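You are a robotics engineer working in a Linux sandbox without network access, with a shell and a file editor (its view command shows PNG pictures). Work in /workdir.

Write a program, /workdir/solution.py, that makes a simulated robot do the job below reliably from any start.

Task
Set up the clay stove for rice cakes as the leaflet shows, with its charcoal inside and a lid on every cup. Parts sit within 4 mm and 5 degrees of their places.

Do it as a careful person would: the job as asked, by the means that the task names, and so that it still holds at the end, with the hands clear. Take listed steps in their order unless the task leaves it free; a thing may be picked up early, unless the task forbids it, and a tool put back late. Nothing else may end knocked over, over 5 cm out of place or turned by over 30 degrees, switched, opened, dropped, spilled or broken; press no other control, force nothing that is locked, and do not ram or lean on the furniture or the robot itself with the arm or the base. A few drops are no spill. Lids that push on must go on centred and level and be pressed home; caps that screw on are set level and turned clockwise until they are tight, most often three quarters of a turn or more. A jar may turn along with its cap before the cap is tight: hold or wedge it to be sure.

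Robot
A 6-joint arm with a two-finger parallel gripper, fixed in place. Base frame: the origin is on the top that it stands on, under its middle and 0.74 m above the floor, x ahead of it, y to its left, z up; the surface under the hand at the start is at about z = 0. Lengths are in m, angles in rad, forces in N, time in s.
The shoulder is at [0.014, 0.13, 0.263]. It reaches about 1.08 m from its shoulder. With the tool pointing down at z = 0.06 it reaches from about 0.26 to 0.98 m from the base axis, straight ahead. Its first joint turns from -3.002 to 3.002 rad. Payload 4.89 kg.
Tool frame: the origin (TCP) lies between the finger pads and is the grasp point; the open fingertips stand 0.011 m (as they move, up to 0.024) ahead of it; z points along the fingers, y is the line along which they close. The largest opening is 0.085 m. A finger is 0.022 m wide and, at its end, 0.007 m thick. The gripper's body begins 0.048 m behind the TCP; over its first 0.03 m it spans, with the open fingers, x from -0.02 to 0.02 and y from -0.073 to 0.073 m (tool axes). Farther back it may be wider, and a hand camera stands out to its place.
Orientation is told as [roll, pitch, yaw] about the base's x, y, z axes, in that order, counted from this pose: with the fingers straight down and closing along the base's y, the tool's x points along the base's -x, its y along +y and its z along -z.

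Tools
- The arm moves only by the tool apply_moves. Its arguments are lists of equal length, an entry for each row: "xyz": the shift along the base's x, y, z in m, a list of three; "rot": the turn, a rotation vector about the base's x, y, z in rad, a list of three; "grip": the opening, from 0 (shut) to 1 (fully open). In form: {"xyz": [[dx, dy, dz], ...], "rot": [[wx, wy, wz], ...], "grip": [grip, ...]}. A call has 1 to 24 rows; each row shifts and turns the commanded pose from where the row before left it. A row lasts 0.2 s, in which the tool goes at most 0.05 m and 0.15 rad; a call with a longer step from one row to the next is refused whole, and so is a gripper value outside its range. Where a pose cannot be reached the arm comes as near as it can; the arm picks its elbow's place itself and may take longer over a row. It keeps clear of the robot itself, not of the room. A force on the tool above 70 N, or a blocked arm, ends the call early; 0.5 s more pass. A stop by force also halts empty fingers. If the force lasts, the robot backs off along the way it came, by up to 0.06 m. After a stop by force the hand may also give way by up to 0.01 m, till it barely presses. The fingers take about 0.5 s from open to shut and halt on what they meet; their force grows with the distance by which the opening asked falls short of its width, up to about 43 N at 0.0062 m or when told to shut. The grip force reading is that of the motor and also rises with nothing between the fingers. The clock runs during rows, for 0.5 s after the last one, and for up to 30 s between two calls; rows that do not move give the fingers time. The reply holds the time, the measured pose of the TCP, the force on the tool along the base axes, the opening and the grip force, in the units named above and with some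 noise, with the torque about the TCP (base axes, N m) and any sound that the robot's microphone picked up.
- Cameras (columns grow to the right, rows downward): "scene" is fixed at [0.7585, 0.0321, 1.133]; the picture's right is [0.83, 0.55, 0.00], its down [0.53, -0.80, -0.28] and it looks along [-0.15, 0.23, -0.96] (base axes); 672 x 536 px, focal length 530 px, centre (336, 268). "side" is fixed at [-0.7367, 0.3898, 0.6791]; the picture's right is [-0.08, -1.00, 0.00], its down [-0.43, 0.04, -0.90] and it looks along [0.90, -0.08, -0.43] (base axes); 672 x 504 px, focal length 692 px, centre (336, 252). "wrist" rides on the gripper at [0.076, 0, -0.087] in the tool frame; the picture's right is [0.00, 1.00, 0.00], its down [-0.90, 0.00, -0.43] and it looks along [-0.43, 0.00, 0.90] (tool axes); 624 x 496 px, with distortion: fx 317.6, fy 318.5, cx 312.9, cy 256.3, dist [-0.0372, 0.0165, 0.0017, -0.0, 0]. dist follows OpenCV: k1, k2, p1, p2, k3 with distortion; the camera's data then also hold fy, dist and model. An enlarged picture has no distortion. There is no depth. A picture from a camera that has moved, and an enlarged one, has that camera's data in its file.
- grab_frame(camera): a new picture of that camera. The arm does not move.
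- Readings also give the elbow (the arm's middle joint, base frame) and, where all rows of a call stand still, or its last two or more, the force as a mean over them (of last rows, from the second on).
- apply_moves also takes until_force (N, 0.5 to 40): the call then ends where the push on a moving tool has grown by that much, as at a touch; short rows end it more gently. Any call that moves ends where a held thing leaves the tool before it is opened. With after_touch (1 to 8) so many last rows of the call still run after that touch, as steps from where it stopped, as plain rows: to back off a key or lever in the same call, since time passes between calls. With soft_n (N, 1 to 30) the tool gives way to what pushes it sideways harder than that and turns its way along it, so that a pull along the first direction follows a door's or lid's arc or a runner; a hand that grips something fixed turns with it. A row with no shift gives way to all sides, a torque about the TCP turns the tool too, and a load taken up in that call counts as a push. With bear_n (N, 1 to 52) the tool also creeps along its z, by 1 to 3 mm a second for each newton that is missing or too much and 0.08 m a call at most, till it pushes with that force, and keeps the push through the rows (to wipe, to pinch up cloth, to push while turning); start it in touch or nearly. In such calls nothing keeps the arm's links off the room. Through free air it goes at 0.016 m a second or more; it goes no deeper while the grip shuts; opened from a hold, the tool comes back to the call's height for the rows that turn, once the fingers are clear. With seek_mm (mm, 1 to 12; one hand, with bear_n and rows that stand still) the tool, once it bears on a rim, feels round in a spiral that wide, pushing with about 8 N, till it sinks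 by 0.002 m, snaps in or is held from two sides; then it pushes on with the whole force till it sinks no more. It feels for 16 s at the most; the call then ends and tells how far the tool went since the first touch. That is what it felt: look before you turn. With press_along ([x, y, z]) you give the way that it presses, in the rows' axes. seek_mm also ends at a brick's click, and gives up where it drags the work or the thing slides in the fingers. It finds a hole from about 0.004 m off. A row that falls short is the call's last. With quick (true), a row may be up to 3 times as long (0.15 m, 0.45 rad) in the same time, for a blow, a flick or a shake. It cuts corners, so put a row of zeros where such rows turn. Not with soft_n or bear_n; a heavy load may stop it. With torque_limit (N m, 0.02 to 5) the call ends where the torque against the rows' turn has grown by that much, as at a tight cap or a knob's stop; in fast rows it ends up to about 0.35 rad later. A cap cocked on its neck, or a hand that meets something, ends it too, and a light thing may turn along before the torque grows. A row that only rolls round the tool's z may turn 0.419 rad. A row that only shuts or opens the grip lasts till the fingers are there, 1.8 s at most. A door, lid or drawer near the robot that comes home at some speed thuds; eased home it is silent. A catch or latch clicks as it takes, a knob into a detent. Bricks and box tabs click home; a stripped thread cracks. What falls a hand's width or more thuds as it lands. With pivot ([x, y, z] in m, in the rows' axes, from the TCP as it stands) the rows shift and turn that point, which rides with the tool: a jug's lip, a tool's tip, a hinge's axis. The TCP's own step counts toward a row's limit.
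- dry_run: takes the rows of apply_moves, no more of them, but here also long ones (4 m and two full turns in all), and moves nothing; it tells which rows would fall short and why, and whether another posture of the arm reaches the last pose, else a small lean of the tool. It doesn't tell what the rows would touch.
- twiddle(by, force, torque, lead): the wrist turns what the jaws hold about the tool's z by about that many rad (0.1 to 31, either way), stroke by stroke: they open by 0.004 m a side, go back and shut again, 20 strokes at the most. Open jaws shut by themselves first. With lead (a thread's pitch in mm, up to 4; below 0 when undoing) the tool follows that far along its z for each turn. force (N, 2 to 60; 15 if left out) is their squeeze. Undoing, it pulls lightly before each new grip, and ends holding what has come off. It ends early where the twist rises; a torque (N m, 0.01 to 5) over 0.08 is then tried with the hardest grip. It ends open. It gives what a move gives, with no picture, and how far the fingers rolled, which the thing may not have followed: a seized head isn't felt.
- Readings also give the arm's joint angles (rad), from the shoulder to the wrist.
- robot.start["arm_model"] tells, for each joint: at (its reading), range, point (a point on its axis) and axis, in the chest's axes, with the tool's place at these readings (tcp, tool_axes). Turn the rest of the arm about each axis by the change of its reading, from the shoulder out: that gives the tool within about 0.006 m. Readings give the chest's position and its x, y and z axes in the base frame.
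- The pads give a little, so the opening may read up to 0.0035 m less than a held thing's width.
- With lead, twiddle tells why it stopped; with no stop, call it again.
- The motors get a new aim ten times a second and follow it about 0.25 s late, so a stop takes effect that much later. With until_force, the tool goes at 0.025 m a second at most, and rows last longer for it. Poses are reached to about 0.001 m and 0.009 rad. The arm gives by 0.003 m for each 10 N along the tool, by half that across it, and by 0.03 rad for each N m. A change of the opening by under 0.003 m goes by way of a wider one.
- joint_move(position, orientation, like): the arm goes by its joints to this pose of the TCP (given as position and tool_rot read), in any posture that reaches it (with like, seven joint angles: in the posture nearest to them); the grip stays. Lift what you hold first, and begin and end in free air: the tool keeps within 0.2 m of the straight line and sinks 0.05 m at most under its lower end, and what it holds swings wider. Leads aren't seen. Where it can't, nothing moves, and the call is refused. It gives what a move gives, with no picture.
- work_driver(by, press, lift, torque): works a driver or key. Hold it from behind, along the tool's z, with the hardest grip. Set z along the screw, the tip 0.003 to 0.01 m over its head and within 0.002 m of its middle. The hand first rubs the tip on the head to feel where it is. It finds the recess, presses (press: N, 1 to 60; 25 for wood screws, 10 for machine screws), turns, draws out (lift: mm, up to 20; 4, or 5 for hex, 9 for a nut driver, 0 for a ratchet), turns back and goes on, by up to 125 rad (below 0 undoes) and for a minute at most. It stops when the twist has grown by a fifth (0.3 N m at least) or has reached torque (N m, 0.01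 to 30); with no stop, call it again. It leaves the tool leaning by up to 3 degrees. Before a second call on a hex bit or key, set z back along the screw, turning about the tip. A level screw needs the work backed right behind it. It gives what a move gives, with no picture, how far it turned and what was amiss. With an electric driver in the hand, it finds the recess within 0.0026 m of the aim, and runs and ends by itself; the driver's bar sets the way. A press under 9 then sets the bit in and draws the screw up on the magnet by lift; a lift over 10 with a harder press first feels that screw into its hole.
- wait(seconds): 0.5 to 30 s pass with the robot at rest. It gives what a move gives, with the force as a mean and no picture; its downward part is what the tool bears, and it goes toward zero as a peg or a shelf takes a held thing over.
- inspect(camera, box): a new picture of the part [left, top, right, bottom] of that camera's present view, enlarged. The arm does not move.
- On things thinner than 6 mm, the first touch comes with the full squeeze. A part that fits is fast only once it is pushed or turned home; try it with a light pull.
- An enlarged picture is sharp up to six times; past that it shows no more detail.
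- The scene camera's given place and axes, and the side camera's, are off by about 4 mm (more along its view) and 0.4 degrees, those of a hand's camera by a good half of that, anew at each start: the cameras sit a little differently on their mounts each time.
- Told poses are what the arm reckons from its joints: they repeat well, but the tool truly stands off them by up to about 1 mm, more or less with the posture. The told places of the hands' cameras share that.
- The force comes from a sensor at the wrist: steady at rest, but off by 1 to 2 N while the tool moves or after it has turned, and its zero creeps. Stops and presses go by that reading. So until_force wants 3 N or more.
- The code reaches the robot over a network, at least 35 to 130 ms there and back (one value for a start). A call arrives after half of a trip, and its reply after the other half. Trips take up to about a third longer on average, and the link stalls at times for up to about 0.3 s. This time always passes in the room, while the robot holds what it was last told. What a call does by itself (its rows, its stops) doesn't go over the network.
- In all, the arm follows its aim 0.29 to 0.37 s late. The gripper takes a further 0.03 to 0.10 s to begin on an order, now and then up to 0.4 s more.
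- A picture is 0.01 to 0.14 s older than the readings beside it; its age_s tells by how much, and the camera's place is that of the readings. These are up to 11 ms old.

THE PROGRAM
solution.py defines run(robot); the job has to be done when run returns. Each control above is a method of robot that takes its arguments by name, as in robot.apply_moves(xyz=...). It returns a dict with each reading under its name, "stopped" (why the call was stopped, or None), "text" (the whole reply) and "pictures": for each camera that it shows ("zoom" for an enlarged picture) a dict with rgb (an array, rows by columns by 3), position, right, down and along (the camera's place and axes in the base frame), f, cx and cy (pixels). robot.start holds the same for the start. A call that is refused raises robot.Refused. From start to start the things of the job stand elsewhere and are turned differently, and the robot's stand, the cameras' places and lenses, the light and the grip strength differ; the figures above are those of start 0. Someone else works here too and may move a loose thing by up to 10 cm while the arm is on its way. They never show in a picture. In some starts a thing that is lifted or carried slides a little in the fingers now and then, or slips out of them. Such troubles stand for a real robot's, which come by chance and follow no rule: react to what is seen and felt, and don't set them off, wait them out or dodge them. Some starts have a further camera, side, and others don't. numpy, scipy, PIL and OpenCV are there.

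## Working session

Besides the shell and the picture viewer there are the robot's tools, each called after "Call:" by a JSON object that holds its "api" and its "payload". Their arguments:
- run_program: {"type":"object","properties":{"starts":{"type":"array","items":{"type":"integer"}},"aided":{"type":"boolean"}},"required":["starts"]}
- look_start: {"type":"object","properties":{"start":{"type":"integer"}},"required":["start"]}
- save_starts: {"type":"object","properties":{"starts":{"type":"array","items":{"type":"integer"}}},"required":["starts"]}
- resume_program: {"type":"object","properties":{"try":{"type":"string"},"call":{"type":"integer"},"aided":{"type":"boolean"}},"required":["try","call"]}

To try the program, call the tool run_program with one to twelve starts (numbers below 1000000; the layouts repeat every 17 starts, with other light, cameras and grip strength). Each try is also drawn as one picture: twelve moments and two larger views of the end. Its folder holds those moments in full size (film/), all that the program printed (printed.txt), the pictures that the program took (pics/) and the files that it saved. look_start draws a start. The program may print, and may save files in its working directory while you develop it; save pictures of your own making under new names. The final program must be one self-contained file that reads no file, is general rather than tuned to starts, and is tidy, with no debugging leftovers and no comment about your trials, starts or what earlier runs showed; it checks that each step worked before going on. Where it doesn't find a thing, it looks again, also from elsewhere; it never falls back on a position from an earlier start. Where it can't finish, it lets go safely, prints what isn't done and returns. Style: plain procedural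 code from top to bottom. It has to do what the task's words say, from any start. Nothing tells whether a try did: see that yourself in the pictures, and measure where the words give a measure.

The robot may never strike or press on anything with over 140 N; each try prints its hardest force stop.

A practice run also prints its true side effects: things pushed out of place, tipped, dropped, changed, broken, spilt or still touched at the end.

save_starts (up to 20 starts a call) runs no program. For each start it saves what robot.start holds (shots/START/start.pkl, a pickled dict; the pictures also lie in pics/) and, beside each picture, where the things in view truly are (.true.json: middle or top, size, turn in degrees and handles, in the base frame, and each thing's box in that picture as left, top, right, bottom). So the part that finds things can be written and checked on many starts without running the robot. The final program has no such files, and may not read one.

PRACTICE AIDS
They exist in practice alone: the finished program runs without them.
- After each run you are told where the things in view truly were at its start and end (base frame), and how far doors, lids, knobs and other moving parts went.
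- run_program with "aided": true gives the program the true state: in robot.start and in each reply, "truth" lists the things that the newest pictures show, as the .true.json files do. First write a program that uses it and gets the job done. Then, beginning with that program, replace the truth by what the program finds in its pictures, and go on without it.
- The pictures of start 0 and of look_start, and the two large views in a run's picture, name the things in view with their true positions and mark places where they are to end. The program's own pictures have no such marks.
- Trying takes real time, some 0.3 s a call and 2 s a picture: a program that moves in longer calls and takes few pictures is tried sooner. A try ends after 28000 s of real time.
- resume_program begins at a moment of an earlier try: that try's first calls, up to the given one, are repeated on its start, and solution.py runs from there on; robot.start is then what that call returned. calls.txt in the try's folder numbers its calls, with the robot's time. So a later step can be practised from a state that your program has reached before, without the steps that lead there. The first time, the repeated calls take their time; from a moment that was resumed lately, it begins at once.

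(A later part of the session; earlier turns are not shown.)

Call:
{"api": "run_program", "payload": {"starts": [12,27,28,29,30,31,34,40]}}

```text
start 12: the program ran to its end; ended at 617 s after 425 calls; force stops 0; side effects: none; picture: runs/015_start12/film.png
truly, at the start (base frame, m): clay stove middle [0.541, 0.279, 0.07], turned 1.0 degrees; fire grate middle [0.108, 0.282, 0.012], turned -17.0 degrees; charcoal briquette middle [0.235, 0.187, 0.023], turned -19.0 degrees; cup plate middle [0.268, 0.368, 0.006], turned -10.0 degrees; clay cup middle [0.71, 0.113, 0.012], turned -6.0 degrees; clay lid middle [0.719, 0.38, 0.016], turned -1.0 degrees; clay cup middle [0.814, 0.196, 0.012], turned 19.0 degrees; clay lid middle [0.81, 0.375, 0.016], turned 25.0 degrees; clay cup middle [0.909, 0.102, 0.012], turned 55.0 degrees; clay lid middle [0.9, 0.375, 0.016], turned 50.0 degrees; clay cup middle [0.711, 0.234, 0.012], turned 99.0 degrees; clay lid middle [0.669, 0.47, 0.016], turned 74.0 degrees; clay cup middle [0.812, 0.283, 0.012], turned 164.0 degrees; clay lid middle [0.793, 0.471, 0.016], turned 79.0 degrees; clay cup middle [0.909, 0.247, 0.012], turned -141.0 degrees; clay lid middle [0.897, 0.473, 0.016], turned 113.0 degrees
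truly, at the end (base frame, m): clay stove middle [0.541, 0.279, 0.07], turned 1.0 degrees; fire grate middle [0.542, 0.295, 0.062], turned -30.0 degrees; charcoal briquette middle [0.541, 0.295, 0.083], turned -19.0 degrees; cup plate middle [0.541, 0.295, 0.131], turned 1.0 degrees; clay cup middle [0.541, 0.296, 0.134], turned -6.0 degrees; clay lid middle [0.541, 0.297, 0.156], turned -2.0 degrees; clay cup middle [0.61, 0.274, 0.134], turned 18.0 degrees; clay lid middle [0.611, 0.273, 0.156], turned 24.0 degrees; clay cup middle [0.498, 0.353, 0.134], turned 45.0 degrees; clay lid middle [0.498, 0.353, 0.156], turned 50.0 degrees; clay cup middle [0.542, 0.224, 0.134], turned 104.0 degrees; clay lid middle [0.542, 0.224, 0.156], turned 74.0 degrees; clay cup middle [0.582, 0.354, 0.134], turned 160.0 degrees; clay lid middle [0.583, 0.354, 0.156], turned 79.0 degrees; clay cup middle [0.473, 0.272, 0.134], turned -142.0 degrees; clay lid middle [0.474, 0.272, 0.156], turned 111.0 degrees
The stove is set up.

start 27: the program ran to its end; ended at 565 s after 375 calls; force stops 0; side effects: none; picture: runs/015_start27/film.png
truly, at the start (base frame, m): clay stove middle [0.534, 0.29, 0.07], turned 2.0 degrees; fire grate middle [0.083, 0.243, 0.012], turned -31.0 degrees; charcoal briquette middle [0.311, 0.102, 0.023], turned -33.0 degrees; cup plate middle [0.2, 0.401, 0.006], turned 14.0 degrees; clay cup middle [0.673, 0.093, 0.012], turned 13.0 degrees; clay lid middle [0.708, 0.377, 0.016], turned 1.0 degrees; clay cup middle [0.792, 0.135, 0.012], turned 62.0 degrees; clay lid middle [0.81, 0.375, 0.016], turned 25.0 degrees; clay cup middle [0.901, 0.175, 0.012], turned 89.0 degrees; clay lid middle [0.9, 0.375, 0.016], turned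 50.0 degrees; clay cup middle [0.72, 0.287, 0.012], turned 113.0 degrees; clay lid middle [0.721, 0.463, 0.016], turned 77.0 degrees; clay cup middle [0.81, 0.285, 0.012], turned 160.0 degrees; clay lid middle [0.81, 0.465, 0.016], turned 100.0 degrees; clay cup middle [0.948, 0.269, 0.012], turned -137.0 degrees; clay lid middle [0.896, 0.557, 0.016], turned 150.0 degrees
truly, at the end (base frame, m): clay stove middle [0.534, 0.29, 0.07], turned 2.0 degrees; fire grate middle [0.534, 0.305, 0.062], turned -28.0 degrees; charcoal briquette middle [0.535, 0.306, 0.083], turned -33.0 degrees; cup plate middle [0.534, 0.306, 0.131], turned 2.0 degrees; clay cup middle [0.534, 0.306, 0.134], turned 13.0 degrees; clay lid middle [0.535, 0.307, 0.156], turned 1.0 degrees; clay cup middle [0.603, 0.286, 0.134], turned 62.0 degrees; clay lid middle [0.604, 0.286, 0.156], turned 25.0 degrees; clay cup middle [0.49, 0.363, 0.134], turned 79.0 degrees; clay lid middle [0.491, 0.363, 0.156], turned 50.0 degrees; clay cup middle [0.536, 0.234, 0.134], turned 113.0 degrees; clay lid middle [0.537, 0.235, 0.156], turned 77.0 degrees; clay cup middle [0.574, 0.366, 0.134], turned 160.0 degrees; clay lid middle [0.575, 0.366, 0.156], turned 100.0 degrees; clay cup middle [0.466, 0.281, 0.134], turned -138.0 degrees; clay lid middle [0.468, 0.282, 0.156], turned 149.0 degrees
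The stove is set up.

start 28: the program ran to its end; ended at 549 s after 386 calls; force stops 0; side effects: none; picture: runs/015_start28/film.png
truly, at the start (base frame, m): clay stove middle [0.54, 0.32, 0.07], turned -1.0 degrees; fire grate middle [0.122, 0.231, 0.012], turned -17.0 degrees; charcoal briquette middle [0.262, 0.187, 0.023], turned -10.0 degrees; cup plate middle [0.22, 0.385, 0.006], turned -3.0 degrees; clay cup middle [0.662, 0.085, 0.012], turned 29.0 degrees; clay lid middle [0.725, 0.371, 0.016], turned -4.0 degrees; clay cup middle [0.787, 0.181, 0.012], turned 58.0 degrees; clay lid middle [0.81, 0.375, 0.016], turned 25.0 degrees; clay cup middle [0.879, 0.112, 0.012], turned 86.0 degrees; clay lid middle [0.9, 0.375, 0.016], turned 50.0 degrees; clay cup middle [0.72, 0.285, 0.012], turned 120.0 degrees; clay lid middle [0.715, 0.463, 0.016], turned 66.0 degrees; clay cup middle [0.81, 0.285, 0.012], turned 160.0 degrees; clay lid middle [0.81, 0.465, 0.016], turned 100.0 degrees; clay cup middle [0.944, 0.234, 0.012], turned -173.0 degrees; clay lid middle [0.943, 0.471, 0.016], turned 131.0 degrees
truly, at the end (base frame, m): clay stove middle [0.54, 0.32, 0.07], turned -1.0 degrees; fire grate middle [0.54, 0.335, 0.062], turned -32.0 degrees; charcoal briquette middle [0.54, 0.336, 0.083], turned -7.0 degrees; cup plate middle [0.541, 0.336, 0.131], turned -1.0 degrees; clay cup middle [0.541, 0.336, 0.134], turned 28.0 degrees; clay lid middle [0.542, 0.336, 0.156], turned -4.0 degrees; clay cup middle [0.609, 0.311, 0.134], turned 58.0 degrees; clay lid middle [0.61, 0.311, 0.156], turned 24.0 degrees; clay cup middle [0.5, 0.396, 0.134], turned 65.0 degrees; clay lid middle [0.501, 0.396, 0.156], turned 50.0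 degrees; clay cup middle [0.539, 0.264, 0.134], turned 120.0 degrees; clay lid middle [0.539, 0.264, 0.156], turned 66.0 degrees; clay cup middle [0.585, 0.393, 0.134], turned 160.0 degrees; clay lid middle [0.585, 0.394, 0.156], turned 100.0 degrees; clay cup middle [0.472, 0.317, 0.134], turned -173.0 degrees; clay lid middle [0.473, 0.317, 0.156], turned 131.0 degrees
The stove is set up.

start 29: the program ran to its end; ended at 552 s after 381 calls; force stops 0; side effects: none; picture: runs/015_start29/film.png
truly, at the start (base frame, m): clay stove middle [0.541, 0.279, 0.07], turned 1.0 degrees; fire grate middle [0.108, 0.282, 0.012], turned -17.0 degrees; charcoal briquette middle [0.235, 0.187, 0.023], turned -19.0 degrees; cup plate middle [0.268, 0.368, 0.006], turned -10.0 degrees; clay cup middle [0.71, 0.113, 0.012], turned -6.0 degrees; clay lid middle [0.719, 0.38, 0.016], turned -1.0 degrees; clay cup middle [0.814, 0.196, 0.012], turned 19.0 degrees; clay lid middle [0.81, 0.375, 0.016], turned 25.0 degrees; clay cup middle [0.909, 0.102, 0.012], turned 55.0 degrees; clay lid middle [0.9, 0.375, 0.016], turned 50.0 degrees; clay cup middle [0.711, 0.234, 0.012], turned 99.0 degrees; clay lid middle [0.669, 0.47, 0.016], turned 74.0 degrees; clay cup middle [0.812, 0.283, 0.012], turned 164.0 degrees; clay lid middle [0.793, 0.471, 0.016], turned 79.0 degrees; clay cup middle [0.909, 0.247, 0.012], turned -141.0 degrees; clay lid middle [0.897, 0.473, 0.016], turned 113.0 degrees
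truly, at the end (base frame, m): clay stove middle [0.541, 0.279, 0.07], turned 1.0 degrees; fire grate middle [0.541, 0.295, 0.062], turned -29.0 degrees; charcoal briquette middle [0.542, 0.295, 0.083], turned -19.0 degrees; cup plate middle [0.541, 0.295, 0.131], turned 1.0 degrees; clay cup middle [0.541, 0.294, 0.134], turned -6.0 degrees; clay lid middle [0.541, 0.294, 0.156], turned -2.0 degrees; clay cup middle [0.61, 0.273, 0.134], turned 18.0 degrees; clay lid middle [0.61, 0.273, 0.156], turned 25.0 degrees; clay cup middle [0.498, 0.353, 0.134], turned 45.0 degrees; clay lid middle [0.498, 0.353, 0.156], turned 50.0 degrees; clay cup middle [0.542, 0.223, 0.134], turned 109.0 degrees; clay lid middle [0.542, 0.224, 0.156], turned 74.0 degrees; clay cup middle [0.583, 0.353, 0.134], turned 164.0 degrees; clay lid middle [0.583, 0.353, 0.156], turned 79.0 degrees; clay cup middle [0.473, 0.272, 0.134], turned -141.0 degrees; clay lid middle [0.473, 0.272, 0.156], turned 113.0 degrees
The stove is set up.

start 30: the program ran to its end; ended at 645 s after 426 calls; force stops 0; side effects: none; picture: runs/015_start30/film.png
truly, at the start (base frame, m): clay stove middle [0.533, 0.319, 0.07], turned 0.0 degrees; fire grate middle [0.131, 0.232, 0.012], turned -21.0 degrees; charcoal briquette middle [0.306, 0.155, 0.023], turned 27.0 degrees; cup plate middle [0.276, 0.367, 0.006], turned 0.0 degrees; clay cup middle [0.665, 0.115, 0.012], turned -5.0 degrees; clay lid middle [0.72, 0.375, 0.016], turned 0.0 degrees; clay cup middle [0.787, 0.193, 0.012], turned 49.0 degrees; clay lid middle [0.803, 0.378, 0.016], turned 5.0 degrees; clay cup middle [0.883, 0.167, 0.012], turned 95.0 degrees; clay lid middle [0.9, 0.375, 0.016], turned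 50.0 degrees; clay cup middle [0.714, 0.287, 0.012], turned 126.0 degrees; clay lid middle [0.713, 0.462, 0.016], turned 90.0 degrees; clay cup middle [0.81, 0.285, 0.012], turned 160.0 degrees; clay lid middle [0.808, 0.472, 0.016], turned 95.0 degrees; clay cup middle [0.944, 0.247, 0.012], turned -170.0 degrees; clay lid middle [0.898, 0.492, 0.016], turned 128.0 degrees
truly, at the end (base frame, m): clay stove middle [0.566, 0.362, 0.07], turned -3.0 degrees; fire grate middle [0.567, 0.378, 0.062], turned -32.0 degrees; charcoal briquette middle [0.567, 0.378, 0.083], turned 27.0 degrees; cup plate middle [0.567, 0.377, 0.131], turned -3.0 degrees; clay cup middle [0.566, 0.377, 0.134], turned -5.0 degrees; clay lid middle [0.567, 0.377, 0.156], turned 0.0 degrees; clay cup middle [0.634, 0.352, 0.134], turned 49.0 degrees; clay lid middle [0.635, 0.352, 0.156], turned 5.0 degrees; clay cup middle [0.527, 0.437, 0.134], turned 75.0 degrees; clay lid middle [0.527, 0.438, 0.156], turned 50.0 degrees; clay cup middle [0.564, 0.305, 0.134], turned 146.0 degrees; clay lid middle [0.565, 0.305, 0.156], turned 91.0 degrees; clay cup middle [0.611, 0.434, 0.134], turned 160.0 degrees; clay lid middle [0.612, 0.435, 0.156], turned 95.0 degrees; clay cup middle [0.497, 0.358, 0.134], turned -170.0 degrees; clay lid middle [0.498, 0.358, 0.156], turned 128.0 degrees
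The stove is set up.

start 31: the program ran to its end; ended at 572 s after 377 calls; force stops 0; side effects: none; picture: runs/015_start31/film.png
truly, at the start (base frame, m): clay stove middle [0.542, 0.296, 0.07], turned 3.0 degrees; fire grate middle [0.082, 0.26, 0.012], turned -19.0 degrees; charcoal briquette middle [0.219, 0.178, 0.023], turned -8.0 degrees; cup plate middle [0.285, 0.367, 0.006], turned 2.0 degrees; clay cup middle [0.688, 0.101, 0.012], turned 1.0 degrees; clay lid middle [0.72, 0.375, 0.016], turned 0.0 degrees; clay cup middle [0.747, 0.189, 0.012], turned 44.0 degrees; clay lid middle [0.81, 0.375, 0.016], turned 25.0 degrees; clay cup middle [0.835, 0.076, 0.012], turned 59.0 degrees; clay lid middle [0.9, 0.375, 0.016], turned 50.0 degrees; clay cup middle [0.72, 0.285, 0.012], turned 120.0 degrees; clay lid middle [0.723, 0.464, 0.016], turned 79.0 degrees; clay cup middle [0.81, 0.285, 0.012], turned 160.0 degrees; clay lid middle [0.804, 0.46, 0.016], turned 95.0 degrees; clay cup middle [0.931, 0.197, 0.012], turned -131.0 degrees; clay lid middle [0.899, 0.514, 0.016], turned 104.0 degrees
truly, at the end (base frame, m): clay stove middle [0.542, 0.296, 0.07], turned 3.0 degrees; fire grate middle [0.542, 0.311, 0.062], turned -27.0 degrees; charcoal briquette middle [0.541, 0.311, 0.083], turned -8.0 degrees; cup plate middle [0.541, 0.312, 0.131], turned 3.0 degrees; clay cup middle [0.541, 0.311, 0.134], turned 1.0 degrees; clay lid middle [0.541, 0.312, 0.156], turned 0.0 degrees; clay cup middle [0.545, 0.24, 0.134], turned 74.0 degrees; clay lid middle [0.61, 0.293, 0.156], turned 25.0 degrees; clay cup middle [0.58, 0.372, 0.134], turned 58.0 degrees; clay lid middle [0.496, 0.368, 0.156], turned 50.0 degrees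; clay cup middle [0.61, 0.293, 0.134], turned 120.0 degrees; clay lid middle [0.545, 0.24, 0.156], turned 79.0 degrees; clay cup middle [0.495, 0.368, 0.134], turned 139.0 degrees; clay lid middle [0.58, 0.373, 0.156], turned 95.0 degrees; clay cup middle [0.474, 0.286, 0.134], turned -131.0 degrees; clay lid middle [0.475, 0.287, 0.156], turned 103.0 degrees
The stove is set up.

start 34: the program ran to its end; ended at 618 s after 421 calls; force stops 0; side effects: none; picture: runs/015_start34/film.png
truly, at the start (base frame, m): clay stove middle [0.528, 0.338, 0.07], turned 2.0 degrees; fire grate middle [0.149, 0.197, 0.012], turned 8.0 degrees; charcoal briquette middle [0.27, 0.203, 0.023], turned -5.0 degrees; cup plate middle [0.212, 0.415, 0.006], turned 4.0 degrees; clay cup middle [0.641, 0.066, 0.012], turned -3.0 degrees; clay lid middle [0.711, 0.376, 0.016], turned -5.0 degrees; clay cup middle [0.75, 0.114, 0.012], turned 13.0 degrees; clay lid middle [0.81, 0.375, 0.016], turned 25.0 degrees; clay cup middle [0.907, 0.161, 0.012], turned 47.0 degrees; clay lid middle [0.9, 0.375, 0.016], turned 50.0 degrees; clay cup middle [0.712, 0.271, 0.012], turned 111.0 degrees; clay lid middle [0.707, 0.46, 0.016], turned 79.0 degrees; clay cup middle [0.806, 0.205, 0.012], turned 150.0 degrees; clay lid middle [0.807, 0.467, 0.016], turned 98.0 degrees; clay cup middle [0.897, 0.288, 0.012], turned 179.0 degrees; clay lid middle [0.867, 0.56, 0.016], turned 136.0 degrees
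truly, at the end (base frame, m): clay stove middle [0.528, 0.338, 0.07], turned 2.0 degrees; fire grate middle [0.527, 0.353, 0.062], turned 2.0 degrees; charcoal briquette middle [0.528, 0.354, 0.083], turned -5.0 degrees; cup plate middle [0.527, 0.353, 0.131], turned 2.0 degrees; clay cup middle [0.527, 0.354, 0.134], turned -3.0 degrees; clay lid middle [0.526, 0.354, 0.156], turned -5.0 degrees; clay cup middle [0.53, 0.281, 0.134], turned 43.0 degrees; clay lid middle [0.597, 0.334, 0.156], turned 24.0 degrees; clay cup middle [0.483, 0.41, 0.134], turned 37.0 degrees; clay lid middle [0.483, 0.411, 0.156], turned 50.0 degrees; clay cup middle [0.596, 0.334, 0.134], turned 111.0 degrees; clay lid middle [0.53, 0.281, 0.156], turned 81.0 degrees; clay cup middle [0.567, 0.413, 0.134], turned 149.0 degrees; clay lid middle [0.567, 0.413, 0.156], turned 98.0 degrees; clay cup middle [0.459, 0.329, 0.134], turned 180.0 degrees; clay lid middle [0.46, 0.329, 0.156], turned 136.0 degrees
The stove is set up.

start 40: the program ran to its end; ended at 579 s after 402 calls; force stops 0; side effects: none; picture: runs/015_start40/film.png
truly, at the start (base frame, m): clay stove middle [0.518, 0.329, 0.07], turned 0.0 degrees; fire grate middle [0.207, 0.082, 0.012], turned 5.0 degrees; charcoal briquette middle [0.239, 0.19, 0.023], turned 0.0 degrees; cup plate middle [0.215, 0.385, 0.006], turned 12.0 degrees; clay cup middle [0.664, 0.086, 0.012], turned 2.0 degrees; clay lid middle [0.709, 0.378, 0.016], turned 7.0 degrees; clay cup middle [0.759, 0.125, 0.012], turned 64.0 degrees; clay lid middle [0.811, 0.376, 0.016], turned 14.0 degrees; clay cup middle [0.901, 0.112, 0.012], turned 85.0 degrees; clay lid middle [0.9, 0.375, 0.016], turned 50.0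 degrees; clay cup middle [0.702, 0.214, 0.012], turned 94.0 degrees; clay lid middle [0.726, 0.463, 0.016], turned 82.0 degrees; clay cup middle [0.793, 0.269, 0.012], turned 167.0 degrees; clay lid middle [0.813, 0.468, 0.016], turned 96.0 degrees; clay cup middle [0.901, 0.246, 0.012], turned -133.0 degrees; clay lid middle [0.884, 0.577, 0.016], turned 139.0 degrees
truly, at the end (base frame, m): clay stove middle [0.518, 0.329, 0.07], turned 0.0 degrees; fire grate middle [0.519, 0.345, 0.062], turned 0.0 degrees; charcoal briquette middle [0.519, 0.345, 0.083], turned 1.0 degrees; cup plate middle [0.519, 0.345, 0.131], turned 1.0 degrees; clay cup middle [0.519, 0.345, 0.134], turned 2.0 degrees; clay lid middle [0.519, 0.345, 0.156], turned 7.0 degrees; clay cup middle [0.588, 0.323, 0.134], turned 64.0 degrees; clay lid middle [0.589, 0.323, 0.156], turned 15.0 degrees; clay cup middle [0.477, 0.403, 0.134], turned 75.0 degrees; clay lid middle [0.477, 0.403, 0.156], turned 50.0 degrees; clay cup middle [0.52, 0.273, 0.134], turned 115.0 degrees; clay lid middle [0.521, 0.273, 0.156], turned 82.0 degrees; clay cup middle [0.561, 0.404, 0.134], turned 167.0 degrees; clay lid middle [0.561, 0.404, 0.156], turned 96.0 degrees; clay cup middle [0.451, 0.322, 0.134], turned -133.0 degrees; clay lid middle [0.452, 0.323, 0.156], turned 133.0 degrees
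The stove is set up.
```

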